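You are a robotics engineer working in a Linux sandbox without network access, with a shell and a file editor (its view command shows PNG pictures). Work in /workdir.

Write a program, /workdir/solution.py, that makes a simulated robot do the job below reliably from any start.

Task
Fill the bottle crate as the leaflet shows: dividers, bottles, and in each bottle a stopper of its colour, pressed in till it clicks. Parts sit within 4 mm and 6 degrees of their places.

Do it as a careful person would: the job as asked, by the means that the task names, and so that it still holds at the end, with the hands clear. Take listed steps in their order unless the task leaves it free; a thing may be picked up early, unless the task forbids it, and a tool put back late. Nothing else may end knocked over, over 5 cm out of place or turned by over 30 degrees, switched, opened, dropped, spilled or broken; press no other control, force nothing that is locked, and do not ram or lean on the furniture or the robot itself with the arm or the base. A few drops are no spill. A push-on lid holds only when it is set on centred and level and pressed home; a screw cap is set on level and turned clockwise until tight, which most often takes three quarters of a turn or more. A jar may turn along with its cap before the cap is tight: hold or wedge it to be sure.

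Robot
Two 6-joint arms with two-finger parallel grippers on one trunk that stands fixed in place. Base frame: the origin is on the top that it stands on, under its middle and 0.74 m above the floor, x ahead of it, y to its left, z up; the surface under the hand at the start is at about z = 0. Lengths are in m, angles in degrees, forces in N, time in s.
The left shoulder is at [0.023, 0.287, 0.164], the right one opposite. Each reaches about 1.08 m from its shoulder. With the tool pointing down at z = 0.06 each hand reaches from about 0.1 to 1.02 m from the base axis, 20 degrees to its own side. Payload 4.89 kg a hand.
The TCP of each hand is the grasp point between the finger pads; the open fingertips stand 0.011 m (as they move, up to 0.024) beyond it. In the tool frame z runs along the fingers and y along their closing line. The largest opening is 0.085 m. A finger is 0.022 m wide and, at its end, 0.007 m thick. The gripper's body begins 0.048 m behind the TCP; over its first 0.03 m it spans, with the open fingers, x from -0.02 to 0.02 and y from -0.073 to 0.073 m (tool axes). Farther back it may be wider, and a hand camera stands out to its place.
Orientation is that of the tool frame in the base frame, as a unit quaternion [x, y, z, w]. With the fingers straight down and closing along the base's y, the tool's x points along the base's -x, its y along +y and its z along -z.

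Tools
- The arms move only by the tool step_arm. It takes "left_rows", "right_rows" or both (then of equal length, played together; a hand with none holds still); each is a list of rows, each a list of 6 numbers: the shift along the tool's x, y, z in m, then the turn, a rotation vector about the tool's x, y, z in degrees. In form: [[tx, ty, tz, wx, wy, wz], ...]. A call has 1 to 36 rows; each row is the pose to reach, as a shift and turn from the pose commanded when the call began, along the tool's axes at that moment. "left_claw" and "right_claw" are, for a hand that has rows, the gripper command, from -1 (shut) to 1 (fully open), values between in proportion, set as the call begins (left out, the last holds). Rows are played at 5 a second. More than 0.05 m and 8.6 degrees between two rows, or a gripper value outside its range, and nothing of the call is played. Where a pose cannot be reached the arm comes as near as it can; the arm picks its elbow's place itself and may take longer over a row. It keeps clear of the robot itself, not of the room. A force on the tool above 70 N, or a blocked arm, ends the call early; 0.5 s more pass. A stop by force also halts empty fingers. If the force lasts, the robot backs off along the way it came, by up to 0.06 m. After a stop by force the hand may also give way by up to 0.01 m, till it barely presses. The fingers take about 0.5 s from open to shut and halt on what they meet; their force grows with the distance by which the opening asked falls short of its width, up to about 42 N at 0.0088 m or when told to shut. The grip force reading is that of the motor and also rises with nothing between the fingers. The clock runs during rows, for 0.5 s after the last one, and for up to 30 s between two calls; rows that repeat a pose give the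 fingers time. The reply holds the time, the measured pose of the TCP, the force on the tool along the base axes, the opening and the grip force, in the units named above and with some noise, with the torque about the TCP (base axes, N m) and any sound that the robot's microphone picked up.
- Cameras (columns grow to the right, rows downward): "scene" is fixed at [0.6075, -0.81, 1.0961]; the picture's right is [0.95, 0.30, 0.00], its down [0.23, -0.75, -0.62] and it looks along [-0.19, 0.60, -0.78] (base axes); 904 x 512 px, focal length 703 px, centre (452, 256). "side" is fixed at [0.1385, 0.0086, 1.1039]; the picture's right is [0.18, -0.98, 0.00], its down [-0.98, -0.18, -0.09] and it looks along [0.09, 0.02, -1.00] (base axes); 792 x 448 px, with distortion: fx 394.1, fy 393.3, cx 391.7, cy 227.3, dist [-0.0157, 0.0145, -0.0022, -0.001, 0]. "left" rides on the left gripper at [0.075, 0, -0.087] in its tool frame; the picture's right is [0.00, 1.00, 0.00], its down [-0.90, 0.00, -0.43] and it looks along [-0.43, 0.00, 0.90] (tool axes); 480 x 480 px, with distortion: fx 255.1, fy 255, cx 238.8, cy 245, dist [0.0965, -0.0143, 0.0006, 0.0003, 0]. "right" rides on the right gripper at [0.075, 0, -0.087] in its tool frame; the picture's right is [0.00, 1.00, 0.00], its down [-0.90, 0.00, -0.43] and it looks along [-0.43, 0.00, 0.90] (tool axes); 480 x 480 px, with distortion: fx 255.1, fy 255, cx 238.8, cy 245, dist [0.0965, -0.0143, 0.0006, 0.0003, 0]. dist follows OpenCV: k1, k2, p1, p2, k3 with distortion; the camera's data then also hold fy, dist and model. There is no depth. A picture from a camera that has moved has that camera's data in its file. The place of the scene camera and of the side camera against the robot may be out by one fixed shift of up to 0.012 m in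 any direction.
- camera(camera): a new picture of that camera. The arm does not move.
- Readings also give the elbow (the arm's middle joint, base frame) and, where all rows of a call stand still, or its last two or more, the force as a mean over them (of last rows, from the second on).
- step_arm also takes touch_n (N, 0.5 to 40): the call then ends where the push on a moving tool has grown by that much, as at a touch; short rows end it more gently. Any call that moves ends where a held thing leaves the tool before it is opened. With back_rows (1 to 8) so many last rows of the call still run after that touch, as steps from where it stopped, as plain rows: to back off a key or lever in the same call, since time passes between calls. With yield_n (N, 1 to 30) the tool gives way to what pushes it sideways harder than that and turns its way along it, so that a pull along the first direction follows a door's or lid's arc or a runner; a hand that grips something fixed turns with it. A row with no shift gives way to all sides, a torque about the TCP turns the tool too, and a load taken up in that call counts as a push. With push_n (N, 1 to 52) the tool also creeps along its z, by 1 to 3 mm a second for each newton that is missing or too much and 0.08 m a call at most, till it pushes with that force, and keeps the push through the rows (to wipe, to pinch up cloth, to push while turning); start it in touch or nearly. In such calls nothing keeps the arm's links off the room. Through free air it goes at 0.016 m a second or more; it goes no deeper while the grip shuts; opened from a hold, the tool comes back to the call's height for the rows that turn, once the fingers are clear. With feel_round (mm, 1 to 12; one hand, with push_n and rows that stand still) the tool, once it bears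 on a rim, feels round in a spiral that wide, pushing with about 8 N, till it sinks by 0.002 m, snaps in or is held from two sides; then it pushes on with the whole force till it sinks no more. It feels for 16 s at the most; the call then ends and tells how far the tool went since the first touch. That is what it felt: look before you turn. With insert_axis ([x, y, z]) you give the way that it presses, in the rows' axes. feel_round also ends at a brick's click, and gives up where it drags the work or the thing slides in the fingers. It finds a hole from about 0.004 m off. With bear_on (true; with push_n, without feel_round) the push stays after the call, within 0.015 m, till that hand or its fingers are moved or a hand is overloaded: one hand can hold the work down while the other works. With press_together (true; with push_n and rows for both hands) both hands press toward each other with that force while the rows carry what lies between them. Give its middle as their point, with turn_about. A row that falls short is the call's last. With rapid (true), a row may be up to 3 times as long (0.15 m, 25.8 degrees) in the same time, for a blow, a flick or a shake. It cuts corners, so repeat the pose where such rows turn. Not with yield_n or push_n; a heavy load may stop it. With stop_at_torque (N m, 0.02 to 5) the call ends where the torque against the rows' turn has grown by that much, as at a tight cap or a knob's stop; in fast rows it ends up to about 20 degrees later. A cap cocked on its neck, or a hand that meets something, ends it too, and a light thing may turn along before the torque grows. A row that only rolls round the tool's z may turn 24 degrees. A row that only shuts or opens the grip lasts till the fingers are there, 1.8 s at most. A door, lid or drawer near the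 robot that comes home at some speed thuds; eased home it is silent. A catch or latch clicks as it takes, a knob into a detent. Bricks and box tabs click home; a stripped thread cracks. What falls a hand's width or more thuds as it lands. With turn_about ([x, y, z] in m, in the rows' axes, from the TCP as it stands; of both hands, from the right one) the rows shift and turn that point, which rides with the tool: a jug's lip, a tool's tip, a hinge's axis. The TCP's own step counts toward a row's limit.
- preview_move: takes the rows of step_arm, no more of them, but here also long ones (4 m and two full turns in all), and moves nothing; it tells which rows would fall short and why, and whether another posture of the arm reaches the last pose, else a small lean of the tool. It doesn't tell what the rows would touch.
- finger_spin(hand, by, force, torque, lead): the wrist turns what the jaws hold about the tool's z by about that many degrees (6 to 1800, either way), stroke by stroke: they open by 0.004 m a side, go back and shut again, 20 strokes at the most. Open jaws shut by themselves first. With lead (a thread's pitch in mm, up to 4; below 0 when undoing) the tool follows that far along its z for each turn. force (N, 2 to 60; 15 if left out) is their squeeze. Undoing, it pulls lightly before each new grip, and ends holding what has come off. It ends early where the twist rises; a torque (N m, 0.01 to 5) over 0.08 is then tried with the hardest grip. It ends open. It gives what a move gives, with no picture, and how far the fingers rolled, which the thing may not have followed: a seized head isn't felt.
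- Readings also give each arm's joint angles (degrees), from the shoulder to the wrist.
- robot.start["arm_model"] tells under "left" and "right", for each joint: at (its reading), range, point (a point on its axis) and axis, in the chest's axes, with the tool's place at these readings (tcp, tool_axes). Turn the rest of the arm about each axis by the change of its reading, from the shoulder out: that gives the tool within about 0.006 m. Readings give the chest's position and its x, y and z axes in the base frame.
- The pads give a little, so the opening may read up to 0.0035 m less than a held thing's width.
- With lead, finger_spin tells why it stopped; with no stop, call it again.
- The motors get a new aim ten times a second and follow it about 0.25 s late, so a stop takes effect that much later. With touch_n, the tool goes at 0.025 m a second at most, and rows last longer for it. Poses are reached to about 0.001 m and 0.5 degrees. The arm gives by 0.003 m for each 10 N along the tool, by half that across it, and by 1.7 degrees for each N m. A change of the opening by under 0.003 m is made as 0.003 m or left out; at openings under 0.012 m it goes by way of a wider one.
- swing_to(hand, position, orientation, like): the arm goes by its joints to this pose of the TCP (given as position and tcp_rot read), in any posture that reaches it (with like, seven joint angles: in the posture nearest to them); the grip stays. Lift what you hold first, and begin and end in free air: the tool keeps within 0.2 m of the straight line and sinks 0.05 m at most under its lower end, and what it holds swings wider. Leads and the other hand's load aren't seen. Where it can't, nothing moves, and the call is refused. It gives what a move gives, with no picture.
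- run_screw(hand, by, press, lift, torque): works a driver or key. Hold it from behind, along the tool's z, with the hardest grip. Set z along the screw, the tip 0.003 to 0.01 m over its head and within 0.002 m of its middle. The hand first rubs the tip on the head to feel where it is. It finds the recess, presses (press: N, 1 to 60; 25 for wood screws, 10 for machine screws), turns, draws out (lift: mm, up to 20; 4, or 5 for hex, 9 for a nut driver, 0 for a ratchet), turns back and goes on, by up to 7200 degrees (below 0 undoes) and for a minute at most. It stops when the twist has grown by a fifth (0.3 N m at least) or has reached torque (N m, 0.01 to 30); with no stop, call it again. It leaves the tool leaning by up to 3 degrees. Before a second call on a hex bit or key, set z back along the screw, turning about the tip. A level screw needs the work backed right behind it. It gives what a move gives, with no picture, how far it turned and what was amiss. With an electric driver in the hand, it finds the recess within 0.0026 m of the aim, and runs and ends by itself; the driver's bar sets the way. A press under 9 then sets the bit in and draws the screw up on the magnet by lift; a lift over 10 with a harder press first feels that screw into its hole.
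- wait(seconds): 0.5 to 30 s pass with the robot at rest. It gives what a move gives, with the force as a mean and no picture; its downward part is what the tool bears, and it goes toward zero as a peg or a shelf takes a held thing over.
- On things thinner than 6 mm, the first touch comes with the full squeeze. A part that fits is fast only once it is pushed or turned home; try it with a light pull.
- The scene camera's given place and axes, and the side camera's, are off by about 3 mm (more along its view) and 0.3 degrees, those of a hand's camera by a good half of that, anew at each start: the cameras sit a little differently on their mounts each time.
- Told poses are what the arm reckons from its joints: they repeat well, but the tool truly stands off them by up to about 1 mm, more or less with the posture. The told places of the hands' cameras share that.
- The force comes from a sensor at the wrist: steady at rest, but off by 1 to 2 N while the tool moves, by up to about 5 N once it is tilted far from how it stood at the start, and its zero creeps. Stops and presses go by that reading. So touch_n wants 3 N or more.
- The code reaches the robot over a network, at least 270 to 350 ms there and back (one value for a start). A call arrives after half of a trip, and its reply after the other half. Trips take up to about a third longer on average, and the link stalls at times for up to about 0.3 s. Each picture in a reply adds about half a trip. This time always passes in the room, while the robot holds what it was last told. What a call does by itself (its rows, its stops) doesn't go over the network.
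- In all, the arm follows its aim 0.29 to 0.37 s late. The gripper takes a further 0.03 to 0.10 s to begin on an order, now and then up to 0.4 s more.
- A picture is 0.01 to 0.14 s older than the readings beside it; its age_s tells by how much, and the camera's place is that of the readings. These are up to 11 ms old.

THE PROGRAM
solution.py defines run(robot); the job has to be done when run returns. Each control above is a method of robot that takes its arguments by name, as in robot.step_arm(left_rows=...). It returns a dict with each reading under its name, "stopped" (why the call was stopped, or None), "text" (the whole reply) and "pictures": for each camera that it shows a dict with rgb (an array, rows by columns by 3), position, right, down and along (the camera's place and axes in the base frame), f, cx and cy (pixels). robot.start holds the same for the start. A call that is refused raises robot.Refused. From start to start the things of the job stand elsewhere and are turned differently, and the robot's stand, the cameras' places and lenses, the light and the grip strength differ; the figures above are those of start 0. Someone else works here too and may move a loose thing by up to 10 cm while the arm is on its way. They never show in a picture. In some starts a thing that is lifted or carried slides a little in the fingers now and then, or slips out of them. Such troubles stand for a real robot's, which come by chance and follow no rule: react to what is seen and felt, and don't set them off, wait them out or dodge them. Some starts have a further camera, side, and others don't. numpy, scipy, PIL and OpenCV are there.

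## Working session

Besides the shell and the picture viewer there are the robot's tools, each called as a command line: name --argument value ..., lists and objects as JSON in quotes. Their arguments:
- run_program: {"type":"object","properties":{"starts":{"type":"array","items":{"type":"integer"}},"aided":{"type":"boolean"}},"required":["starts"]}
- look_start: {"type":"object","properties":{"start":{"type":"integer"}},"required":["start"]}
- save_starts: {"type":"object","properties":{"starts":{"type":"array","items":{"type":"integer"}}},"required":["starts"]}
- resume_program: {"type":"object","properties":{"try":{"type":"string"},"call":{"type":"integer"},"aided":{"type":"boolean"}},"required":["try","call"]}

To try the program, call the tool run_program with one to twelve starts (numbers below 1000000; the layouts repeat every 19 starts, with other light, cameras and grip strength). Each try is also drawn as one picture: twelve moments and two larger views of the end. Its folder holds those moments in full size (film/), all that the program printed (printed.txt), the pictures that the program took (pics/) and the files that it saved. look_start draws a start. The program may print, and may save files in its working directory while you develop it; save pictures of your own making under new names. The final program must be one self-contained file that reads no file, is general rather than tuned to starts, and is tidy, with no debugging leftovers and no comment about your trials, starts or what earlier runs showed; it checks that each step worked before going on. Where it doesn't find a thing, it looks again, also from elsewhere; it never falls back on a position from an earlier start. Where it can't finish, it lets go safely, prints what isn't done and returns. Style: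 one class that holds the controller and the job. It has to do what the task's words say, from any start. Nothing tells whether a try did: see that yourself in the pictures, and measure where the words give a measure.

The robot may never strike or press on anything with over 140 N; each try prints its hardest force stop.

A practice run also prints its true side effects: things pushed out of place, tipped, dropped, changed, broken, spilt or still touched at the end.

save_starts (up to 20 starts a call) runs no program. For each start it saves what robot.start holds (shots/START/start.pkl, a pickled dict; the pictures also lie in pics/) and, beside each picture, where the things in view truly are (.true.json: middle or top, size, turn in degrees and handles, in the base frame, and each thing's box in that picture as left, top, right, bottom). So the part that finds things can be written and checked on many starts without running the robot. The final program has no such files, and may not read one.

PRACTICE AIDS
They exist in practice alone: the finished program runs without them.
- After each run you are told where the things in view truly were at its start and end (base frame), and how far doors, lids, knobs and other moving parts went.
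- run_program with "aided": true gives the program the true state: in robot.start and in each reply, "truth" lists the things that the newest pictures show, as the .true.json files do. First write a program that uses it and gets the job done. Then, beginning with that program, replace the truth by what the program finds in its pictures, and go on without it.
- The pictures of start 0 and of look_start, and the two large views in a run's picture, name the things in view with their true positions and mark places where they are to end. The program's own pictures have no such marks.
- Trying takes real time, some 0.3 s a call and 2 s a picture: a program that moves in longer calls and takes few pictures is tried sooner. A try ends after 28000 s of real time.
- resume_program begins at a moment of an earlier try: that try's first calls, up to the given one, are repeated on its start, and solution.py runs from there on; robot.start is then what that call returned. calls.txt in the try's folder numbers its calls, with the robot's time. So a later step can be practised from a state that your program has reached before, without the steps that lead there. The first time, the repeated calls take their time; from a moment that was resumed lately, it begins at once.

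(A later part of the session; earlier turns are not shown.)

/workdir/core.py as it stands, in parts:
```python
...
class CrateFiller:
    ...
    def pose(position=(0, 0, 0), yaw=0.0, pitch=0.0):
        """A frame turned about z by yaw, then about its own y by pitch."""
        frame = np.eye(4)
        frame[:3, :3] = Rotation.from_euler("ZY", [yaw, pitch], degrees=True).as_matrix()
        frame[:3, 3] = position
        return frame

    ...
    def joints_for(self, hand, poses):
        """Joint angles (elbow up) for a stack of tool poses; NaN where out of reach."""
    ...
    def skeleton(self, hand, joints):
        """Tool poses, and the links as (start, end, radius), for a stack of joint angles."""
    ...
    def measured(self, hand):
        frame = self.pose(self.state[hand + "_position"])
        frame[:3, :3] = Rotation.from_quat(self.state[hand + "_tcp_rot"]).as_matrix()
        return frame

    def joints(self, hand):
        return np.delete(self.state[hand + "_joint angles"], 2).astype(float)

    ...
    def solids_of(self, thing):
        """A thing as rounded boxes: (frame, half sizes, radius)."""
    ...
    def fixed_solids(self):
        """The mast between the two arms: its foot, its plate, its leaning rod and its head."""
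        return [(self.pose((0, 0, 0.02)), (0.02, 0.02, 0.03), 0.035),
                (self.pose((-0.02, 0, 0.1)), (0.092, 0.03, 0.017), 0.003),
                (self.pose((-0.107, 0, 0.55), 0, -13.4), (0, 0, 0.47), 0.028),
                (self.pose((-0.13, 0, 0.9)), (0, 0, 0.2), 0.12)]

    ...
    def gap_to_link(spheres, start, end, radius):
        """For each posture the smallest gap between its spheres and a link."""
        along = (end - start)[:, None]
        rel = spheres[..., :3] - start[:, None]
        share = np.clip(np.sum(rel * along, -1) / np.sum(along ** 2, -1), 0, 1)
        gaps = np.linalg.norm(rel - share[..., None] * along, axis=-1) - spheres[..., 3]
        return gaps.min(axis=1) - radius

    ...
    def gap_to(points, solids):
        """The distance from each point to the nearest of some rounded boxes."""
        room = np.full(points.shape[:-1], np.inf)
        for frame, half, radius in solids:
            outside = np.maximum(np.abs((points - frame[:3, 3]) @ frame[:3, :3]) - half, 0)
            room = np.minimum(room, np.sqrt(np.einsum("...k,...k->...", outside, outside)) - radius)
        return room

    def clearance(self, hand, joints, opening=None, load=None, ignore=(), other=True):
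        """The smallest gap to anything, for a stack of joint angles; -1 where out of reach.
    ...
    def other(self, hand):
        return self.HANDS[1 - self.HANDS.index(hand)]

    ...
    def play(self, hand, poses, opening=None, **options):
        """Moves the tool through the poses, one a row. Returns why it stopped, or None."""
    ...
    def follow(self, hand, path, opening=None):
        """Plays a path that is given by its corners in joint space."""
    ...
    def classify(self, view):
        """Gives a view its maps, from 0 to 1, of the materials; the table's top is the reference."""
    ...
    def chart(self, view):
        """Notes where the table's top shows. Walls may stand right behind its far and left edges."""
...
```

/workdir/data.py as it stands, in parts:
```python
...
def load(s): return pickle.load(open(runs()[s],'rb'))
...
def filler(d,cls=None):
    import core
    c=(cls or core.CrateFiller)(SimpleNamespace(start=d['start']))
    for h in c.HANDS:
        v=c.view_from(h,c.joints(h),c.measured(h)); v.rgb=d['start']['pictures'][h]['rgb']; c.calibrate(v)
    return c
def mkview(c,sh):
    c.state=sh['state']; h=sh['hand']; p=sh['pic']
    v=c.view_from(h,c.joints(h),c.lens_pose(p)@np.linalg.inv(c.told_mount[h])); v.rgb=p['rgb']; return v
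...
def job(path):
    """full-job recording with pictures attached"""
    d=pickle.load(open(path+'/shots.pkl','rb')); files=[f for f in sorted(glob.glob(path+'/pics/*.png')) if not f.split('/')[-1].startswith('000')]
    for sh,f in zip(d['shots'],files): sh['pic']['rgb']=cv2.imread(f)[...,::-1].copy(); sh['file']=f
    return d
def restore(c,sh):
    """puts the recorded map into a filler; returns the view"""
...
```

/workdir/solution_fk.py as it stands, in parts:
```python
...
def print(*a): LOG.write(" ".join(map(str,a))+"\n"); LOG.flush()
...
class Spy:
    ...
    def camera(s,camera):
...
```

```bash
cd /workdir && sed -n 315,340p runs/030_start51/log.txt | cut -c1-260; cat runs/030_start51/calls.txt | sed -n 250,262p | cut -c1-200; ls runs/030_start51 runs/030_start51/film; sed -n 135,200p src/10_arm.py
```

```text
    #246 t529.4 r n3 {} [0.3891, -0.0087, 0.2271] e [-0.1, -0.4, 10.7, -0.1, 0.1, 0.0] F [-0.8, 0.0, -0.4] T [0.0, -0.12, -0.03] w 0.0 
RESULT stopper red [0.0, 0.031] True
STEP stopper red [0.0, -0.031] cpu 43
    #249 t535.5 r n16 {} [0.0718, -0.2206, 0.6607] e [1.1, 1.5, 0.2, 0.1, -0.1, -0.2] F [-0.5, 0.3, 0.2] T [-0.04, -0.06, -0.03] w 0.0 
    #251 t541.3 l n22 {'left_claw': 0.08} [0.2653, -0.1687, 0.0926] e [0.9, 1.6, 1.5, -0.0, 0.3, -0.5] F [-0.4, -1.0, -0.1] T [0.16, -0.07, 0.0] w 0.0464 
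  pick left stopper [0.264, -0.17] lean 0 cost 0.53
    #252 picture 41 left
  measure stopper#78 True share 0.85 moved [0.5, -20.8, 6.5] err [-0.4, 0.3, 0.5] tilt 62.0/62
    #254 t546.7 l n9 {'left_claw': 0.08} [0.2646, -0.1487, 0.0849] e [1.0, 1.6, 0.6, -0.1, 0.2, -0.1] F [-1.0, -1.0, 0.0] T [0.13, -0.16, 0.04] w 0.0464 
  pick left stopper [0.264, -0.19] lean 17 cost 2.43
    #255 picture 42 left
  measure stopper#78 True share 0.85 moved [1.3, 0.3, 0.0] err [-0.0, 0.5, 0.5] tilt 62.0/62
    #256 t550.4 l n1 {} [0.2633, -0.153, 0.0688] e [1.3, 1.5, 0.9, -0.1, 0.3, -0.2] F [-0.1, -1.3, 0.0] T [0.17, -0.03, 0.01] w 0.0464 
    #257 t553.0 l n8 {'touch_n': 5} [0.2639, -0.1664, 0.0352] e [-0.7, 2.4, -1.9, -0.4, 0.0, -0.1] F [0.0, 0.0, -0.4] T [-0.02, -0.03, 0.01] w 0.0464 the left forearm leant on something, up to 26 N
    #258 t554.8 l n3 {'left_claw': -1.0} [0.2639, -0.1665, 0.035] e [-0.0, -0.0, 0.2, -0.1, 0.2, -0.1] F [1.1, 0.4, 2.2] T [0.01, 0.0, -0.01] w 0.0294 the left forearm leant on something, up to 29 N
    #259 t556.3 l n3 {} [0.2632, -0.1655, 0.0525] e [1.9, -0.6, 2.8, 0.1, 0.5, -0.1] F [-0.3, -1.1, -1.0] T [0.11, -0.06, 0.02] w 0.0294 the left forearm leant on something, up to 18 N
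  insert
    #261 t561.8 l n20 {} [0.3066, -0.0876, 0.2422] e [0.3, -0.3, 0.2, -0.2, -0.2, 0.1] F [0.9, -1.1, -1.5] T [0.26, 0.03, 0.1] w 0.0294 
    #262 picture 43 left
  measure bottle#1 True share 0.85 moved [-0.9, 2.1, 0.0] err [-0.3, 1.6, 0.0] tilt 0.0/0
  measure_load stopper [0.88, 0.72, 0.87, 0.37] change [1.3, -0.0, 1.8, 0.0, 0.3, -0.0] err [-0.2, 1.6, 3.4] tilt 0.6/0
    #263 t565.6 l n9 {} [0.3237, -0.0219, 0.1976] e [-0.2, -0.5, 0.7, 0.1, -0.4, -0.2] F [-0.2, -0.7, -0.7] T [0.15, -0.06, -0.01] w 0.0294 
    #264 t570.0 l n17 {'touch_n': 4} [0.3242, -0.0229, 0.1823] e [-0.0, -0.3, -0.1, 0.2, -0.5, -0.2] F [0.4, -0.9, -1.0] T [0.15, 0.01, 0.05] w 0.0294 
    #265 t571.2 l n1 {'touch_n': 5} [0.3241, -0.0232, 0.1813] e [-0.2, -0.3, -0.4, 0.2, -0.5, -0.2] F [-0.1, -0.9, -1.4] T [0.19, -0.04, 0.0] w 0.0294 
    #266 t572.9 l n11 {'touch_n': 5} [0.324, -0.0236, 0.1809] e [6.3, -0.3, -7.4, 0.1, -0.4, -0.2] F [0.1, -1.6, 0.2] T [0.2, -0.02, 0.04] w 0.0294 stopped in row 4 (left) TOUCH's line, as far along as the tool got
    #267 t574.7 l n3 {'left_claw': 0.08} [0.3249, -0.0223, 0.1806] e [0.8, 0.5, 1.3, 0.0, 0.0, -0.0] F [0.0, -0.2, -0.9] T [0.13, -0.04, 0.0] w 0.0461 
250 535.9 s preview_move
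251 541.3 s step_arm
252 541.7 s camera
253 544.0 s preview_move
254 546.7 s step_arm
255 547.1 s camera
256 550.4 s step_arm
257 553.0 s step_arm
258 554.8 s step_arm
259 556.3 s step_arm
260 556.8 s preview_move
261 561.8 s step_arm
262 562.1 s camera
runs/030_start51:
calls.txt
film
film.png
log.txt
pics
printed.txt
shots.pkl
solution.py

runs/030_start51/film:
00_0s.png
01_25s.png
02_63s.png
03_95s.png
04_122s.png
05_159s.png
06_227s.png
07_289s.png
08_361s.png
09_448s.png
10_616s.png
11_701s.png
                (self.pose((-0.107, 0, 0.55), 0, -13.4), (0, 0, 0.47), 0.028),
                (self.pose((-0.13, 0, 0.9)), (0, 0, 0.2), 0.12)]

    def arm_spheres(self, hand, joints, opening, load=None):
        """Spheres that cover the links and those that cover gripper and load, and the links."""
        poses, links = self.skeleton(hand, joints)
        body = []
        for start, end, radius in links[1:]:
            count = int(np.linalg.norm(end[0] - start[0]) / 0.045) + 2
            centres = np.linspace(start, end, count, axis=1)
            body.append(np.dstack([centres, np.full(centres.shape[:2], radius + 0.002)]))
        local = self.gripper_spheres(opening)
        if load is not None:
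            carried = self.part_spheres(load.thing)
            local = np.r_[local, np.c_[self.apply(load.grip, carried[:, :3]), carried[:, 3]]]
        centres = local[:, :3] @ poses[:, :3, :3].transpose(0, 2, 1) + poses[:, None, :3, 3]
        tool = np.dstack([centres, np.broadcast_to(local[:, 3], centres.shape[:2])])
        return np.concatenate(body, axis=1), tool, links

    def arm_extent(self, hand):
        body, tool, _ = self.arm_spheres(hand, self.joints(hand), self.opening(hand))
        spheres = np.r_[body[0], tool[0]]
        return np.max(spheres[:, :2] + spheres[:, 3:], axis=0)

    @staticmethod
    def gap_to_link(spheres, start, end, radius):
        """For each posture the smallest gap between its spheres and a link."""
        along = (end - start)[:, None]
        rel = spheres[..., :3] - start[:, None]
        share = np.clip(np.sum(rel * along, -1) / np.sum(along ** 2, -1), 0, 1)
        gaps = np.linalg.norm(rel - share[..., None] * along, axis=-1) - spheres[..., 3]
        return gaps.min(axis=1) - radius

    def room_at(self, points, ignore=()):
        """The distance from each point to the nearest thing."""
        solids = self.fixed_solids()
        for thing in self.things:
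            if thing not in ignore:
                solids += self.solids_of(thing)
        return self.gap_to(points, solids)

    @staticmethod
    def gap_to(points, solids):
        """The distance from each point to the nearest of some rounded boxes."""
        room = np.full(points.shape[:-1], np.inf)
        for frame, half, radius in solids:
            outside = np.maximum(np.abs((points - frame[:3, 3]) @ frame[:3, :3]) - half, 0)
            room = np.minimum(room, np.sqrt(np.einsum("...k,...k->...", outside, outside)) - radius)
        return room

    def clearance(self, hand, joints, opening=None, load=None, ignore=(), other=True):
        """The smallest gap to anything, for a stack of joint angles; -1 where out of reach.

        other: True for the other arm as it stands, its joint angles, or None for its foot alone.
        """
        joints = np.reshape(joints, (-1, 6))
        result = np.full(len(joints), -1.0)
        usable = ~np.isnan(joints[:, 0])
        if not usable.any():
            return result
        opening = self.opening(hand) if opening is None else opening
        body, tool, links = self.arm_spheres(hand, joints[usable], opening, load)
        spheres = np.concatenate([body, tool], axis=1)
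        centres, radii = spheres[..., :3], spheres[..., 3]
        gaps = [np.min(self.walls - centres[..., :2] - radii[..., None], axis=(1, 2)),
                np.min(centres[..., 2] - radii, axis=1) + 0.008]
```

```bash
cd /workdir && cat src/dev_common.py src/dev_real_only.py; cat t_reach.py | head -40
```

```text
import pickle, time, traceback, builtins
LOG=open("log.txt","w")
def print(*a): LOG.write(" ".join(map(str,a))+"\n"); LOG.flush()
def r3(v,n=3): return np.round(np.array(v,float),n).tolist()
class Spy:
    """logs calls, keeps pictures"""
    def __init__(s,robot):
        s.r=robot; s.start=robot.start; s.Refused=robot.Refused; s.shots=[]; s.truth=robot.start.get('truth'); s.c=None; s.n=0; s.state=robot.start
    def step_arm(s,**k):
        r=s.r.step_arm(**k); s.n+=1; s.state=r
        h='left' if 'left_rows' in k else 'right'
        extra=[l for l in r['text'].split('\n') if not re.match(r'(t:|left|right|chest|truth)',l)]
        o={a:b for a,b in k.items() if 'rows' not in a}
        tgt=s.c.displaced(s.c.aim[h],np.array(k[h+'_rows'][-1])); m=s.c.pose(r[h+'_position']); m[:3,:3]=Rotation.from_quat(r[h+'_tcp_rot']).as_matrix()
        print(f"    #{s.n} t{r['t']} {h[0]} n{len(k[h+'_rows'])}",{a:round(b,2) for a,b in o.items()},r[h+'_position'],'e',r3(s.c.offset(tgt,m)*[1e3,1e3,1e3,1,1,1],1),'F',r[h+'_wrist_force'],'T',r[h+'_torque'],'w',r[h+'_gripper_width'],' | '.join(extra).replace(' hand): the force on the tool changed by as much as was asked; the commanded pose now lies on the row',') TOUCH')[:150])
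        return r
    def camera(s,camera):
        r=s.r.camera(camera=camera); s.n+=1; s.truth=r.get('truth'); c=s.c
        p=dict(r['pictures'][camera]); 
        p['rgb']=None
        L=c.held[camera]
        s.shots.append(dict(n=s.n,hand=camera,pic=p,truth=s.truth,tag=getattr(c,'tag',''),caller=[f.name for f in traceback.extract_stack()[-4:-1]],
            state={k:v for k,v in c.state.items() if k not in('pictures','truth','arm_model','text')},
            things=[(t.kind,t.colour,t.pose.copy(),t.serial) for t in c.things],flags={t.serial:(t.askew,t.measured,t.packed) for t in c.things},fallen=set(c.fallen),held=L and (L.thing.serial,L.grip.copy()),mount=c.mount[camera].copy()))
        print(f"    #{s.n} picture {len(s.shots)-1} {camera}")
        return r
    def preview_move(s,**k):
        r=s.r.preview_move(**k); s.n+=1
        if 'short' in r['text']: print('    PREVIEW',r['text'][:20],r['text'][r['text'].find('('):][:150])
        return r
    def __getattr__(s,k): return getattr(s.r,k)
def add(s,kind,colour,P):
    x=s.new_thing(kind,colour); x.pose=P; s.things.append(x); return x
class Logged:
    add=add
    def complete(s,seat):
        s.tag=f"{seat.kind} {seat.colour} {r3(seat.pose[:2,3])}"; print("STEP",s.tag,"cpu %.0f"%time.process_time()); ok=super().complete(seat); print("RESULT",s.tag,ok); return ok
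    def pick(s,o,spots): print('  pick',o.hand,o.part.kind,r3(o.part.pose[:2,3]),'lean %.0f cost %.2f'%(180-s.tilt_of(o.track[-1]),o.cost)); return super().pick(o,spots)
    def insert(s,*a): print('  insert'); return super().insert(*a)
    def put_down(s,*a): print('  put_down'); return super().put_down(*a)
    def advance(s,seat):
        try: return super().advance(seat)
        except (RuntimeError,s.robot.Refused): raise
        except Exception: print('CRASH',traceback.format_exc()); raise
    def drag(s,p): print('  drag',p.kind,r3(p.pose[:3,3])); return super().drag(p)
    def press_home(s,*a): print('  press'); return super().press_home(*a)
def drive(robot,cls):
    spy=Spy(robot); c=cls(spy); spy.c=c
    try: c.run(); print('END t',c.state['t'],'cpu %.0f'%time.process_time())
    except Exception: print('CRASH',traceback.format_exc())
    if getattr(robot,'fake',0)!=1: pickle.dump(dict(shots=spy.shots,start=dict(robot.start)),open('shots.pkl','wb'))
    return c
class Real(Logged,CrateFiller):
    def true_of(s,thing,far=0.04):
        T=s.robot.truth or []
        C=[t for t in T if t['name'].split()[-1]==thing.kind and thing.colour in(None,t['name'].split()[0])]
        d=[s.apply(thing.pose,[0,0,t['size'][2]/2])-t['centre'] for t in C]
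        if not d: return None,None
        i=int(np.argmin([np.linalg.norm(v) for v in d]))
        return (C[i],d[i]) if np.linalg.norm(d[i])<far*(2 if thing.kind=='leaflet' else 1) else (None,None)
    def err(s,thing):
        t,d=s.true_of(thing)
        if t is None: return 'notruth'
        e=f"err {r3(d*1e3,1)} tilt {s.tilt_of(thing.pose):.1f}/{t['tilt']}"
        if thing.kind in('crate','divider'): e+=f" dyaw {(s.yaw_of(thing.pose)-t['yaw']+90)%180-90:.1f}"
        return e
    def study(s,view):
        before=list(s.things); super().study(view)
        nm=lambda x:f"{x.colour or ''} {x.kind}#{x.serial} {r3(x.pose[:2,3])}"
        for x in before:
            if x not in s.things: print('      gone',nm(x),s.err(x))
        for x in s.things:
            if x not in before: print('      new',nm(x),'askew'*x.askew,s.err(x),'GHOST' if s.robot.truth and s.true_of(x)[0] is None else '')
            elif x.askew: print('      askew',nm(x),len(x.clues),s.err(x))
    def fit(s,view,*a):
        r=super().fit(view,*a); view.shares=getattr(view,'shares',[])+[round(float(r),2)]; return r
    def measure(s,thing,view):
        b=thing.pose.copy(); view.shares=[]; ok=super().measure(thing,view)
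        print(f"  measure {thing.kind}#{thing.serial} {ok} share {max(view.shares,default=-1):.2f} moved {r3((thing.pose-b)[:3,3]*1e3,1)}",s.err(thing)); return ok
    def measure_load(s,hand,view):
        L=s.held[hand]; b=L.grip.copy(); view.shares=[]; r=super().measure_load(hand,view)
        print(f"  measure_load {L.thing.kind} {view.shares} change {r3(s.offset(b,L.grip)*[1e3,1e3,1e3,1,1,1],1)}",s.err(L.thing)); return r
    def calibrate(s,view):
        super().calibrate(view); print('  calibrate',view.hand,'%.2f'%s.mount_trust[view.hand],r3(s.offset(s.told_mount[view.hand],s.mount[view.hand])*[1e3,1e3,1e3,1,1,1],1))
CLS=Real
def run(robot): return drive(robot,CLS)
import sys
from data import *
path,idx,serial=sys.argv[1],int(sys.argv[2]),int(sys.argv[3])
d=job(path); c=filler(d)
for sh in d['shots'][:6]: v=mkview(c,sh); c.classify(v); c.chart(v)
sh=d['shots'][idx]; v=restore(c,sh); print(sh['tag'],c.walls)
for x in c.things: print(x.serial,x.kind,x.colour,x.pose[:3,3].round(3),round(c.yaw_of(x.pose)),round(c.tilt_of(x.pose)),x.packed) if not x.packed else 0
print([ (t['centre'],t['yaw']) for t in alltruth(d) if t['name']=='leaflet'][:1])
part=[x for x in c.things if x.serial==serial][0]; print('axis',part.pose[:3,2].round(2))
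for hand in c.HANDS:
  for hold in c.holds_of(part.kind):
    poses=part.pose@c.turns_of(part.kind)@hold.tool; poses=poses[c.workable(poses)]
    for p in poses:
        if c.tilt_of(p)<130: continue
        tr=c.grasp_track(part,hold,p); q=c.joints_for(hand,tr); g=c.clearance(hand,q,hold.opening,ignore=[part],other=None).min()
        who=[f'{x.kind}{x.serial}' for x in c.things if x is not part and c.clearance(hand,q,hold.opening,ignore=[part,x],other=None).min()>g+1e-4]
        print(hand,'lean %.0f'%(180-c.tilt_of(p)),'z',p[:2,2].round(1),'x',p[:2,0].round(1),'gap %.3f'%g,who,'rise %.4f'%(tr[-1,2,3]-p[2,3]))
```

```bash
cd /workdir && cat data.py | head -60; cat > t_gap.py <<'EOF'
import sys
from data import *
path,idx=sys.argv[1],int(sys.argv[2])
d=job(path); c=filler(d)
for sh in d['shots'][:6]: v=mkview(c,sh); c.classify(v); c.chart(v)
sh=d['shots'][idx]; v=restore(c,sh); h=sh['hand']
tool=c.measured(h); print(tool[:3,3],c.joints(h),'other',c.joints(c.other(h)))
tool=tool.copy(); tool[:3,3]=[float(x) for x in sys.argv[3:6]]
q=c.joints_for(h,tool); print(q.round(1), c.clearance(h,q,0.046))
poses,links=c.skeleton(h,q)
for i,(a,b,r) in enumerate(links):
    P=np.linspace(a[0],b[0],30)
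    out=[]
    for j,sol in enumerate(c.fixed_solids()): out.append((c.gap_to(P,[sol]).min()-r,f'fixed{j}'))
    for t in c.things: out.append((c.gap_to(P,c.solids_of(t)).min()-r,f'{t.kind}{t.serial}{t.pose[:2,3].round(2)}'))
    o=c.other(h); _,fl=c.skeleton(o,c.joints(o))
    for j,l in enumerate(fl): out.append((c.gap_to_link(np.c_[P,np.full(30,r)][None],*l)[0],f'other{j}'))
    for j,l in enumerate(links):
        if abs(j-i)>1: out.append((c.gap_to_link(np.c_[P,np.full(30,r)][None],*l)[0],f'own{j}'))
    print(i,a[0].round(3),b[0].round(3),[(round(g,3),n) for g,n in sorted(out)[:4]])
EOF
export OMP_NUM_THREADS=1; python3 t_gap.py runs/030_start51 42 0.2639 -0.1664 0.0352
```

```text
import pickle,glob,re,numpy as np,cv2
def runs():
    out={}
    for f in sorted(glob.glob('runs/00[57]_start*/shots.pkl')):
        out[int(re.search(r'start(\d+)',f).group(1))]=f
    return dict(sorted(out.items()))
def load(s): return pickle.load(open(runs()[s],'rb'))
def alltruth(d):
    T={}
    for r in [d['start']]+d['shots']:
        for t in r['truth']:
            if not any(u['name']==t['name'] and np.linalg.norm(np.subtract(u['centre'],t['centre']))<.01 for u in T.values()): T[len(T)]=t
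    return list(T.values())
def bgr(p): return np.ascontiguousarray(p['rgb'][...,::-1])
from types import SimpleNamespace
def filler(d,cls=None):
    import core
    c=(cls or core.CrateFiller)(SimpleNamespace(start=d['start']))
    for h in c.HANDS:
        v=c.view_from(h,c.joints(h),c.measured(h)); v.rgb=d['start']['pictures'][h]['rgb']; c.calibrate(v)
    return c
def mkview(c,sh):
    c.state=sh['state']; h=sh['hand']; p=sh['pic']
    v=c.view_from(h,c.joints(h),c.lens_pose(p)@np.linalg.inv(c.told_mount[h])); v.rgb=p['rgb']; return v
PAL={'table':(50,50,70),'divider':(0,110,255),'wood':(255,120,0),'paper':(150,150,150),'red':(0,0,255),'green':(0,220,0),'cream':(255,255,255)}
def classimg(v):
    im=np.zeros(v.rgb.shape,np.float32)
    for k,col in PAL.items():
        m=v.maps[k][...,None]; im=im*(1-m)+m*np.array(col)
    im[~v.free]*=0.3
    return np.uint8(im)
def compare(c,T):
    """matches things with truth: returns list of (name, err mm, tilt pair), missing, ghosts"""
    out=[];miss=[];used=[]
    for t in T:
        w=t['name'].split(); kind=w[-1]; col=w[0] if kind in('bottle','stopper') else None
        C=[x for x in c.known(kind,col) if x not in used]
        d=[np.array(t['centre'])-c.apply(x.pose,[0,0,t['size'][2]/2]) for x in C]
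        n=[np.linalg.norm(v) for v in d]
        if C and min(n)<(0.08 if kind=='leaflet' else 0.03):
            i=int(np.argmin(n)); x=C[i]; used.append(x)
            out.append((kind,col,np.round(-d[i]*1e3,1),round(float((c.yaw_of(x.pose)-t['yaw']+90)%180-90),1),int(round(c.tilt_of(x.pose))),t['tilt'],x))
        else: miss.append((t['name'],t['centre'][:2]))
    return out,miss,[(x.kind,x.colour,np.round(x.pose[:2,3],2).tolist(),int(c.tilt_of(x.pose))) for x in c.things if x not in used]
def overlay(c,v,things=None):
    im=np.ascontiguousarray(np.uint8(255*(v.rgb[...,::-1]/255)**0.8))
    for x in things or c.things:
        for sh in c.shapes_of([x]):
            if np.max((sh-v.lens[:3,3])@v.lens[:3,2])>0:
                cv2.polylines(im,[cv2.convexHull(np.int32(np.clip(c.project(v,sh),-3000,3000)*16))],True,(255,255,0) if x.kind!='stopper' else (255,0,255),1,cv2.LINE_AA,4)
    return im
def job(path):
    """full-job recording with pictures attached"""
    d=pickle.load(open(path+'/shots.pkl','rb')); files=[f for f in sorted(glob.glob(path+'/pics/*.png')) if not f.split('/')[-1].startswith('000')]
    for sh,f in zip(d['shots'],files): sh['pic']['rgb']=cv2.imread(f)[...,::-1].copy(); sh['file']=f
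    return d
def restore(c,sh):
    """puts the recorded map into a filler; returns the view"""
    c.things=[]
    for kind,col,P,serial in sh['things']: x=c.new_thing(kind,col); x.pose=P.copy(); x.serial=serial; c.things.append(x)
[ 0.2646 -0.1487  0.0849] [ 53.5  19.6 114.3 147.7  80.6 -33.9] other [ 44.3 -20.2  50.   29.8  89.9 -99.2]
[[ 54.7  26.6 113.6 154.3  80.8 -32.8]] [0.00571231]
0 [0.06 0.42 0.03] [0.06  0.42  0.164] [(np.float64(0.015), 'own2'), (np.float64(0.275), 'own4'), (np.float64(0.293), 'own3'), (np.float64(0.299), 'fixed0')]
1 [0.06  0.42  0.164] [-0.067  0.33   0.164] [(np.float64(0.229), 'fixed0'), (np.float64(0.231), 'fixed1'), (np.float64(0.236), 'fixed2'), (np.float64(0.273), 'own4')]
2 [-0.053  0.34   0.164] [0.057 0.185 0.544] [(np.float64(0.015), 'own0'), (np.float64(0.03), 'own4'), (np.float64(0.131), 'fixed3'), (np.float64(0.16), 'fixed2')]
3 [0.154 0.253 0.544] [0.048 0.178 0.544] [(np.float64(0.112), 'fixed3'), (np.float64(0.14), 'fixed2'), (np.float64(0.273), 'own6'), (np.float64(0.281), 'own5')]
4 [0.164 0.26  0.544] [0.309 0.056 0.243] [(np.float64(0.021), 'stopper112[0.33 0.05]'), (np.float64(0.03), 'own2'), (np.float64(0.031), 'bottle11[0.33 0.05]'), (np.float64(0.034), 'own6')]
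5 [0.327 0.069 0.243] [ 0.206 -0.018  0.243] [(np.float64(0.008), 'own7'), (np.float64(0.02), 'stopper112[0.33 0.05]'), (np.float64(0.029), 'bottle11[0.33 0.05]'), (np.float64(0.038), 'stopper41[0.39 0.05]')]
6 [ 0.194 -0.002  0.238] [ 0.262 -0.097  0.267] [(np.float64(0.034), 'own4'), (np.float64(0.07), 'bottle4[ 0.33 -0.07]'), (np.float64(0.084), 'bottle1[ 0.33 -0.01]'), (np.float64(0.097), 'stopper112[0.33 0.05]')]
7 [ 0.262 -0.091  0.286] [ 0.263 -0.125  0.171] [(np.float64(0.008), 'own5'), (np.float64(0.025), 'bottle4[ 0.33 -0.07]'), (np.float64(0.06), 'crate16[ 0.36 -0.01]'), (np.float64(0.069), 'own4')]
```

```bash
cd /workdir && grep -l leant runs/*/log.txt runs/*/printed.txt 2>/dev/null; grep -h -o "the [a-z ]* leant on [a-z]*, up to [0-9]* N" runs/*/log.txt runs/*/printed.txt | sed 's/, up.*//' | sort | uniq -c
cp solution.py /tmp/sol_real.py
cat > solution.py <<'EOF'
import cv2, numpy as np
def run(robot):
    for c in ("scene","side","right"):
        try:
            r=robot.camera(camera=c); cv2.imwrite(f"v_{c}.png", r["pictures"][c]["rgb"][...,::-1])
            print({k:v for k,v in r["pictures"][c].items() if k!="rgb"})
        except Exception as e: print(c,e)
    print(robot.start["text"])
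EOF
```

```text
runs/013_start6/log.txt
runs/015_start7/log.txt
runs/015_start9/log.txt
runs/018_start18/log.txt
runs/026_start23/log.txt
runs/030_start51/log.txt
runs/021_start18/printed.txt
runs/022_start6/printed.txt
      7 the left forearm leant on something
      3 the right forearm leant on something
      6 the right wrist leant on something
```

resume_program --try "030_start51" --call 258 --aided true

```text
start 51: the program ran to its end; ended at 557 s after 3 calls; force stops 0; side effects: crate stopper0 is still touched; crate stopper3 is still touched; picture: runs/031_start51/film.png
truly, at the start (base frame, m): slotted divider middle [0.565, -0.182, 0.044], turned 8.0 degrees; slotted divider middle [0.573, -0.238, 0.044], turned 8.0 degrees; cream liqueur bottle middle [0.19, 0.062, 0.075], turned -122.0 degrees; cream liqueur bottle middle [0.127, 0.176, 0.075], turned -72.0 degrees; red liqueur bottle middle [0.246, 0.343, 0.075], turned 44.0 degrees; red liqueur bottle middle [0.497, 0.219, 0.075], turned -93.0 degrees; green liqueur bottle middle [0.403, 0.143, 0.075], turned -31.0 degrees; green liqueur bottle middle [0.486, 0.428, 0.075], turned -68.0 degrees; cream stopper middle [0.443, -0.418, 0.015], turned -138.0 degrees; cream stopper middle [0.222, -0.07, 0.015], turned 164.0 degrees; red stopper middle [0.474, -0.286, 0.015], turned -111.0 degrees; red stopper middle [0.264, -0.177, 0.013], turned -110.0 degrees; green stopper middle [0.116, -0.127, 0.015], turned 145.0 degrees; green stopper middle [0.393, -0.165, 0.015], turned 152.0 degrees; leaflet middle [0.655, 0.116, 0.133], turned -92.0 degrees; divider rack middle [0.569, -0.21, 0.013], turned 8.0 degrees
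truly, at the end (base frame, m): slotted divider middle [0.358, 0.021, 0.04], turned 0.0 degrees; slotted divider middle [0.358, -0.041, 0.04], turned 0.0 degrees; cream liqueur bottle middle [0.389, 0.051, 0.083], turned -110.0 degrees; cream liqueur bottle middle [0.327, 0.05, 0.083], turned -68.0 degrees; red liqueur bottle middle [0.328, -0.011, 0.083], turned 55.0 degrees; red liqueur bottle middle [0.389, -0.009, 0.083], turned -147.0 degrees; green liqueur bottle middle [0.389, -0.072, 0.083], turned -54.0 degrees; green liqueur bottle middle [0.326, -0.07, 0.083], turned -131.0 degrees; cream stopper middle [0.327, 0.05, 0.16], turned -61.0 degrees; cream stopper middle [0.389, 0.051, 0.159], turned 153.0 degrees; red stopper middle [0.389, -0.009, 0.159], turned -75.0 degrees; red stopper middle [0.266, -0.177, 0.013], turned -111.0 degrees; green stopper middle [0.116, -0.127, 0.015], turned 145.0 degrees; green stopper middle [0.393, -0.165, 0.015], turned 152.0 degrees; stopper block middle [0.314, -0.285, 0.01], turned -90.0 degrees; bottle crate middle [0.358, -0.01, 0.035], turned -90.0 degrees
{'position': array([ 0.6188, -1.1485,  1.4009]), 'right': array([0.9607, 0.2777, 0.    ]), 'down': array([ 0.2109, -0.7297, -0.6504]), 'along': array([-0.1806,  0.6248, -0.7596]), 'f': 703.4, 'cx': 452.0, 'cy': 256.0, 'age_s': 0.059}
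{'position': array([-0.4109, -1.4235,  0.8479]), 'right': array([ 0.9027, -0.4303,  0.    ]), 'down': array([-0.1765, -0.3702, -0.912 ]), 'along': array([ 0.3924,  0.8233, -0.4101]), 'f': 586.5, 'cx': 391.7, 'cy': 227.3, 'fy': 585.3, 'dist': array([-0.0157,  0.0145, -0.0022, -0.001 ,  0.    ]), 'model': 'radial', 'age_s': 0.096}
{'position': array([ 0.1333, -0.2652,  0.7487]), 'right': array([-5.948e-01, -8.038e-01,  5.000e-04]), 'down': array([-0.7247,  0.5364,  0.4327]), 'along': array([-0.3481,  0.2571, -0.9016]), 'f': 255.1, 'cx': 238.8, 'cy': 245.0, 'fy': 255.0, 'dist': array([ 0.0965, -0.0143,  0.0006,  0.0003,  0.    ]), 'model': 'radial', 'age_s': 0.022}
t: 554.8
left_position: [0.2641, -0.1663, 0.0349]
left_tcp_rot: [0.664, 0.733, -0.095, 0.11]
left_wrist_force: [1.1, 0.4, 2.2]
left_mean force: [0.85, 0.13, 1.45]
left_torque: [0.01, 0.0, -0.01]
left_gripper_width: 0.0294
left_grip_force: 44.4
left_joint angles: [55.3, 26.7, 0.0, 113.9, 155.5, 82.3, -28.1]
left_elbow: [0.163, 0.259, 0.544]
right_position: [0.0721, -0.2202, 0.661]
right_tcp_rot: [0.95, -0.313, -0.001, 0.0]
right_wrist_force: [-0.2, 0.3, 0.1]
right_mean force: [-0.26, 0.38, 0.09]
right_torque: [-0.05, -0.02, -0.03]
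right_gripper_width: 0.0
right_grip_force: 35.9
right_joint angles: [44.3, -20.2, 0.0, 50.0, 29.8, 89.9, -99.2]
right_elbow: [-0.05, -0.517, 0.5631]
left joints allow a turn about the tool's z of: [140.0, -200.0]
the left forearm leant on something, up to 29 N
chest position: [-0.0001, -0.0, 0.1638]
chest axes: [[1.0, 0.0, 0.0002], [0.0, 1.0, 0.0], [-0.0002, 0.0, 1.0]]
```

```bash
cd /workdir && cp /tmp/sol_real.py solution.py; ls runs/031_start51; python3 -c "
import cv2,numpy as np
a=cv2.imread('runs/031_start51/v_scene.png');b=cv2.imread('runs/031_start51/v_side.png')
A=cv2.resize(a[80:330,300:600],None,fx=3,fy=3,interpolation=cv2.INTER_CUBIC);B=cv2.resize(b[80:330,250:550],None,fx=3,fy=3,interpolation=cv2.INTER_CUBIC)
cv2.imwrite('/tmp/a.png',np.hstack([A,B]))"; grep -n leant runs/018_start18/log.txt runs/026_start23/log.txt runs/015_start[79]/log.txt runs/013_start6/log.txt | cut -c1-250
```

```text
calls.txt
film
film.png
pics
printed.txt
solution.py
v_right.png
v_scene.png
v_side.png
runs/018_start18/log.txt:271:    #201 t435.6 r n9 {'right_claw': 0.08} [0.6051, -0.4113, 0.0691] e [8.2, -8.6, 3.8, -0.1, -0.1, 0.1] F [0.1, -0.1, -0.8] T [0.08, 0.08, -0.03] w 0.046 the right wrist leant on something, up to 41 N | hardest press of b
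runs/018_start18/log.txt:276:    #206 t446.2 r n3 {'right_claw': 0.08} [0.6165, -0.4106, 0.067] e [-1.0, 0.5, -0.4, -0.0, -0.1, 0.0] F [-0.3, -0.9, -1.0] T [0.14, 0.04, -0.1] w 0.046 the right wrist leant on something, up to 53 N | hardest press of b
runs/018_start18/log.txt:280:    #209 t453.3 r n5 {'right_claw': 0.08} [0.6045, -0.3944, 0.0774] e [-0.0, -0.5, 0.1, -0.2, 0.0, 0.0] F [-0.6, -0.6, 0.7] T [0.04, -0.11, -0.07] w 0.046 the right wrist leant on something, up to 29 N | hardest press of 
runs/026_start23/log.txt:93:    #69 t166.6 l n2 {} [0.4667, 0.2961, 0.0516] e [-0.3, 0.6, -0.6, 0.2, 0.1, -0.0] F [-0.5, -0.9, -3.6] T [0.22, -0.3, 0.08] w 0.0293 the left forearm leant on something, up to 15 N
runs/026_start23/log.txt:94:    #70 t168.6 l n16 {'touch_n': 4} [0.4701, 0.296, 0.047] e [-18.2, -2.8, -20.0, 0.4, -0.2, -0.2] F [-0.2, -0.9, -3.0] T [0.2, -0.23, 0.08] w 0.0293 the left forearm leant on something, up to 80 N | hardest press of base,
runs/015_start7/log.txt:554:    #458 t927.2 r n14 {'touch_n': 4} [0.3104, 0.2391, 0.062] e [7.6, 0.3, -1.8, 0.2, 0.1, 0.3] F [3.3, -1.7, -8.3] T [0.16, 0.73, -0.19] w 0.0488 the right forearm leant on something, up to 7 N | stopped in row 13 (right) 
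runs/015_start7/log.txt:556:    #460 t931.4 r n5 {} [0.3761, 0.2336, 0.0784] e [3.5, 1.2, 2.2, 0.1, -0.0, 0.1] F [3.9, -2.5, -5.8] T [0.16, 0.9, -0.27] w 0.0665 the right wrist leant on something, up to 39 N | hardest press of base, trunk or arm so f
runs/015_start7/log.txt:560:    #464 t939.6 r n21 {} [0.072, -0.2205, 0.6561] e [0.8, -1.6, 4.8, 0.3, -0.3, 0.1] F [1.1, -0.5, 0.4] T [0.06, 0.19, -0.02] w 0.0665 the right wrist leant on something, up to 39 N | hardest press of base, trunk or arm so
runs/015_start9/log.txt:141:    #109 t241.5 r n2 {} [0.6212, -0.3948, 0.1462] e [-15.6, -9.9, -2.0, -0.0, 0.7, 0.5] F [-0.5, 6.9, -1.2] T [-0.25, -0.02, -0.63] w 0.064 the right forearm leant on something, up to 30 N | stops so far: 1 | stopped in ro
runs/015_start9/log.txt:142:    #110 t245.3 r n22 {'touch_n': 4} [0.6168, -0.396, 0.1436] e [-38.2, -13.9, -8.5, -0.0, 0.2, 0.5] F [-0.6, 6.6, -1.2] T [-0.22, 0.0, -0.6] w 0.064 the right forearm leant on something, up to 74 N | hardest press of base
runs/013_start6/log.txt:24:    #12 t29.1 l n4 {} [0.56, 0.5069, 0.5104] e [9.0, -20.6, 0.6, -0.1, 0.1, 1.1] F [-0.4, 0.3, 0.3] T [-0.03, -0.06, 0.0] w 0.0853 the left forearm leant on something, up to 72 N | hardest press of base, trunk or arm so far
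```

View /tmp/a.png

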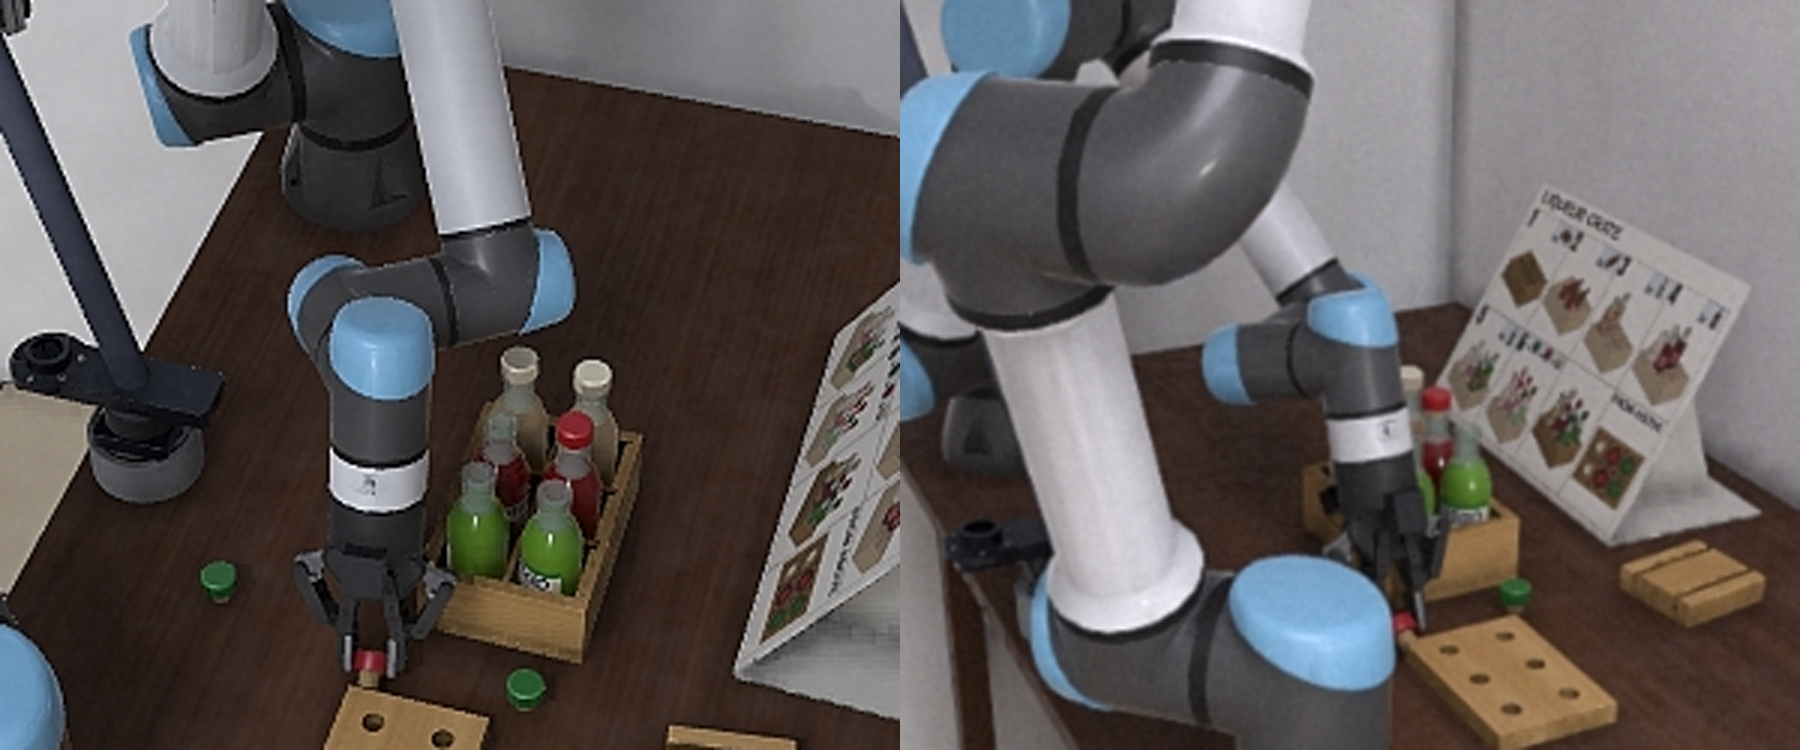

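```bash
cd /workdir && export OMP_NUM_THREADS=1; sed -n 86,95p runs/026_start23/log.txt | cut -c1-330; echo; sed -n 136,142p runs/015_start9/log.txt | cut -c1-230; echo; sed -n 266,272p runs/018_start18/log.txt | cut -c1-230; python3 - <<'EOF'
from data import *
d=pickle.load(open('runs/030_start51/shots.pkl','rb')); print(d['start']['arm_model']['left']['range'], d['start']['arm_model']['right']['range'])
EOF
```

```text
    #63 t152.1 l n3 {'left_claw': -1.0} [0.1249, -0.0723, 0.0323] e [1.8, -0.8, -0.4, 0.0, 0.0, 0.2] F [0.5, -0.5, -5.0] T [0.61, 0.17, 0.09] w 0.0293 
    #64 t153.7 l n3 {} [0.1253, -0.0723, 0.0519] e [1.4, -0.4, -0.3, 0.0, 0.0, 0.2] F [0.3, -0.1, -5.4] T [0.59, 0.16, 0.05] w 0.0293 
  put_down
    #66 t163.0 l n36 {} [0.4704, 0.2965, 0.0796] e [-0.1, 0.4, -0.4, 0.1, 0.2, 0.3] F [-0.7, -0.7, -2.6] T [0.13, -0.22, 0.03] w 0.0293 
    #67 t164.2 l n1 {} [0.4678, 0.2969, 0.0699] e [0.3, 0.5, -0.3, 0.1, 0.2, 0.3] F [0.0, -0.8, -2.8] T [0.15, -0.14, 0.09] w 0.0293 
    #68 picture 13 left
  measure_load stopper [0.69, 0.91, 0.47, 0.29] change [0.3, 0.1, 0.2, -0.1, -7.7, -0.0] err [-0.7, -1.2, 0.8] tilt 82.2/90
    #69 t166.6 l n2 {} [0.4667, 0.2961, 0.0516] e [-0.3, 0.6, -0.6, 0.2, 0.1, -0.0] F [-0.5, -0.9, -3.6] T [0.22, -0.3, 0.08] w 0.0293 the left forearm leant on something, up to 15 N
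    #70 t168.6 l n16 {'touch_n': 4} [0.4701, 0.296, 0.047] e [-18.2, -2.8, -20.0, 0.4, -0.2, -0.2] F [-0.2, -0.9, -3.0] T [0.2, -0.23, 0.08] w 0.0293 the left forearm leant on something, up to 80 N | hardest press of base, trunk or arm so far: 64 N | stops so far: 1 | stopped in row 6 (left hand): t
    #71 t170.3 l n3 {'left_claw': 0.08} [0.47, 0.2961, 0.047] e [-0.0, 0.1, -0.0, 0.2, -0.1, 0.1] F [-0.3, -0.8, -2.9] T [0.19, -0.25, 0.07] w 0.0461 hardest press of base, trunk or arm so far: 64 N | stops so far: 1

    #105 t231.1 r n2 {} [0.5932, -0.264, 0.0683] e [-0.5, 0.1, 0.2, -0.1, -0.1, 0.2] F [0.7, 0.1, 0.2] T [0.01, 0.08, -0.03] w 0.064 
  put_down
    #107 t237.9 r n26 {} [0.6285, -0.4102, 0.1513] e [0.6, -0.3, -0.0, -0.1, -0.1, 0.3] F [-0.9, 6.6, -0.7] T [-0.24, 0.01, -0.53] w 0.064 
    #108 picture 24 right
  measure_load divider share 0.88 change [0.3, -1.3, 0.0, 0.5, -0.1, -4.2] err [0.8, -0.7, 0.4] tilt 90.4/90 dyaw -85.5
    #109 t241.5 r n2 {} [0.6212, -0.3948, 0.1462] e [-15.6, -9.9, -2.0, -0.0, 0.7, 0.5] F [-0.5, 6.9, -1.2] T [-0.25, -0.02, -0.63] w 0.064 the right forearm leant on something, up to 30 N | stops so far: 1 | stopped in row 2 (rig
    #110 t245.3 r n22 {'touch_n': 4} [0.6168, -0.396, 0.1436] e [-38.2, -13.9, -8.5, -0.0, 0.2, 0.5] F [-0.6, 6.6, -1.2] T [-0.22, 0.0, -0.6] w 0.064 the right forearm leant on something, up to 74 N | hardest press of base, trunk 

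Trying again: the stopper slipped out of the fingers.
    #196 t424.1 r n3 {'right_claw': -0.67} [0.6568, -0.3054, 0.2471] e [0.0, -0.1, 0.0, -0.0, -0.0, 0.0] F [-0.1, -0.1, -0.6] T [0.0, 0.03, -0.03] w 0.0141 
    #198 t430.4 r n7 {'right_claw': 1.0} [0.5898, -0.4499, 0.3696] e [0.0, -0.2, 0.4, -0.2, -0.0, -0.1] F [1.1, -0.8, -0.9] T [0.18, 0.18, 0.02] w 0.0847 
    #199 picture 36 right
      new cream stopper#754 [0.562, -0.362]  err [2.6, -0.2, 0.0] tilt 90.0/90 
    #201 t435.6 r n9 {'right_claw': 0.08} [0.6051, -0.4113, 0.0691] e [8.2, -8.6, 3.8, -0.1, -0.1, 0.1] F [0.1, -0.1, -0.8] T [0.08, 0.08, -0.03] w 0.046 the right wrist leant on something, up to 41 N | hardest press of base, trun
Trying again: the right arm did not get where it was sent: stopped in row 9 (right hand): the arm was blocked (hand on something outside); the commanded pose is now the measured one.
[[-170.0, 170.0], [-95.0, 112.0], [0.0, 0.0], [2.0, 164.0], [-66.0, 273.0], [-170.0, 170.0], [-175.0, 175.0]] [[-170.0, 170.0], [-95.0, 112.0], [0.0, 0.0], [2.0, 164.0], [-66.0, 273.0], [-170.0, 170.0], [-175.0, 175.0]]
```

View /workdir/runs/030_start51/film/11_701s.png

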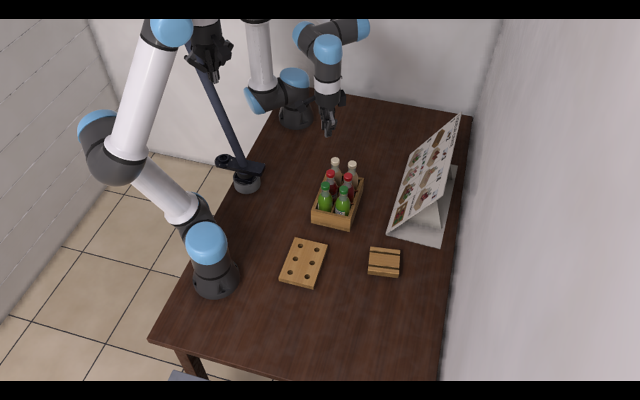

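```bash
cd /workdir && tail -3 runs/030_start51/calls.txt && cat > src/dev_armprobe.py <<'EOF'
def run(robot):
    c=object.__new__(CrateFiller); c.robot=robot; c.state=robot.start
    c.foot={'left':np.array([0.06,0.42,0]),'right':np.array([0.06,-0.42,0])}
    c.mirror={"left": np.array([1.0, -1, 1]), "right": np.ones(3)}
    c.aim={h:c.measured(h) for h in c.HANDS}; c.held=dict.fromkeys(c.HANDS); c.clicks=0
    h='right'
    def post(pan,r,z,pitch,swing,roll=0):
        high=z-0.164; el=np.arccos((r*r+high*high-0.425**2-0.392**2)/(2*0.425*0.392))
        lift=np.arctan2(r,high)-np.arctan2(0.392*np.sin(el),0.425+0.392*np.cos(el))
        return np.array([pan,np.degrees(lift),np.degrees(el),np.degrees(lift+el)-pitch,swing,roll])
    def go(q): c.follow(h,[c.joints(h),q])
    def probe(pan,r,pitch,swing,z0=0.09):
        go(post(pan,r,0.3,pitch,swing)); go(post(pan,r,z0,pitch,swing))
        for z in np.arange(z0,0.03,-0.002):
            c.play(h,c.skeleton(h,post(pan,r,z,pitch,swing))[0])
            m=re.search(r'the .* leant.*',c.state['text'])
            if m or c.state['stopped']:
                L=c.skeleton(h,c.joints(h))[1]; q=c.joints(h)
                print('r',r,'pitch',pitch,'swing',swing,'forearm angle %.0f'%(q[1]+q[2]),'z %.3f'%z,'end z %.4f'%L[5][1][0][2],'wrist z %.4f'%L[6][1][0][2],m and m.group(0),c.state['stopped']); break
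        else: print('no contact',r,pitch)
        go(post(pan,r,0.3,pitch,swing))
    q=c.joints(h); q[0]=-20; go(q)
    go(post(-20,0.4,0.45,0,90))
    for r,pitch in PROBES: probe(-20,r,pitch,125)
PROBES=[(0.32,-85),(0.45,-90),(0.55,-100),(0.66,-120)]
EOF
cat core.py src/dev_armprobe.py > solution.py; python3 - <<'EOF'
import pickle
d=pickle.load(open('/workdir/runs/030_start51/shots.pkl','rb')); print(d['start']['arm_model']['right']['point'])
EOF
```

```text
328 699.1 s step_arm
329 700.2 s step_arm
330 700.6 s preview_move
[[0.06, -0.42, 0.0], [0.0455, -0.2828, 0.0], [0.0455, -0.2828, 0.0], [0.0332, -0.4158, 0.4242], [0.4221, -0.3747, 0.3969], [0.4087, -0.2484, 0.3969], [0.5082, -0.2378, 0.2969]]
```

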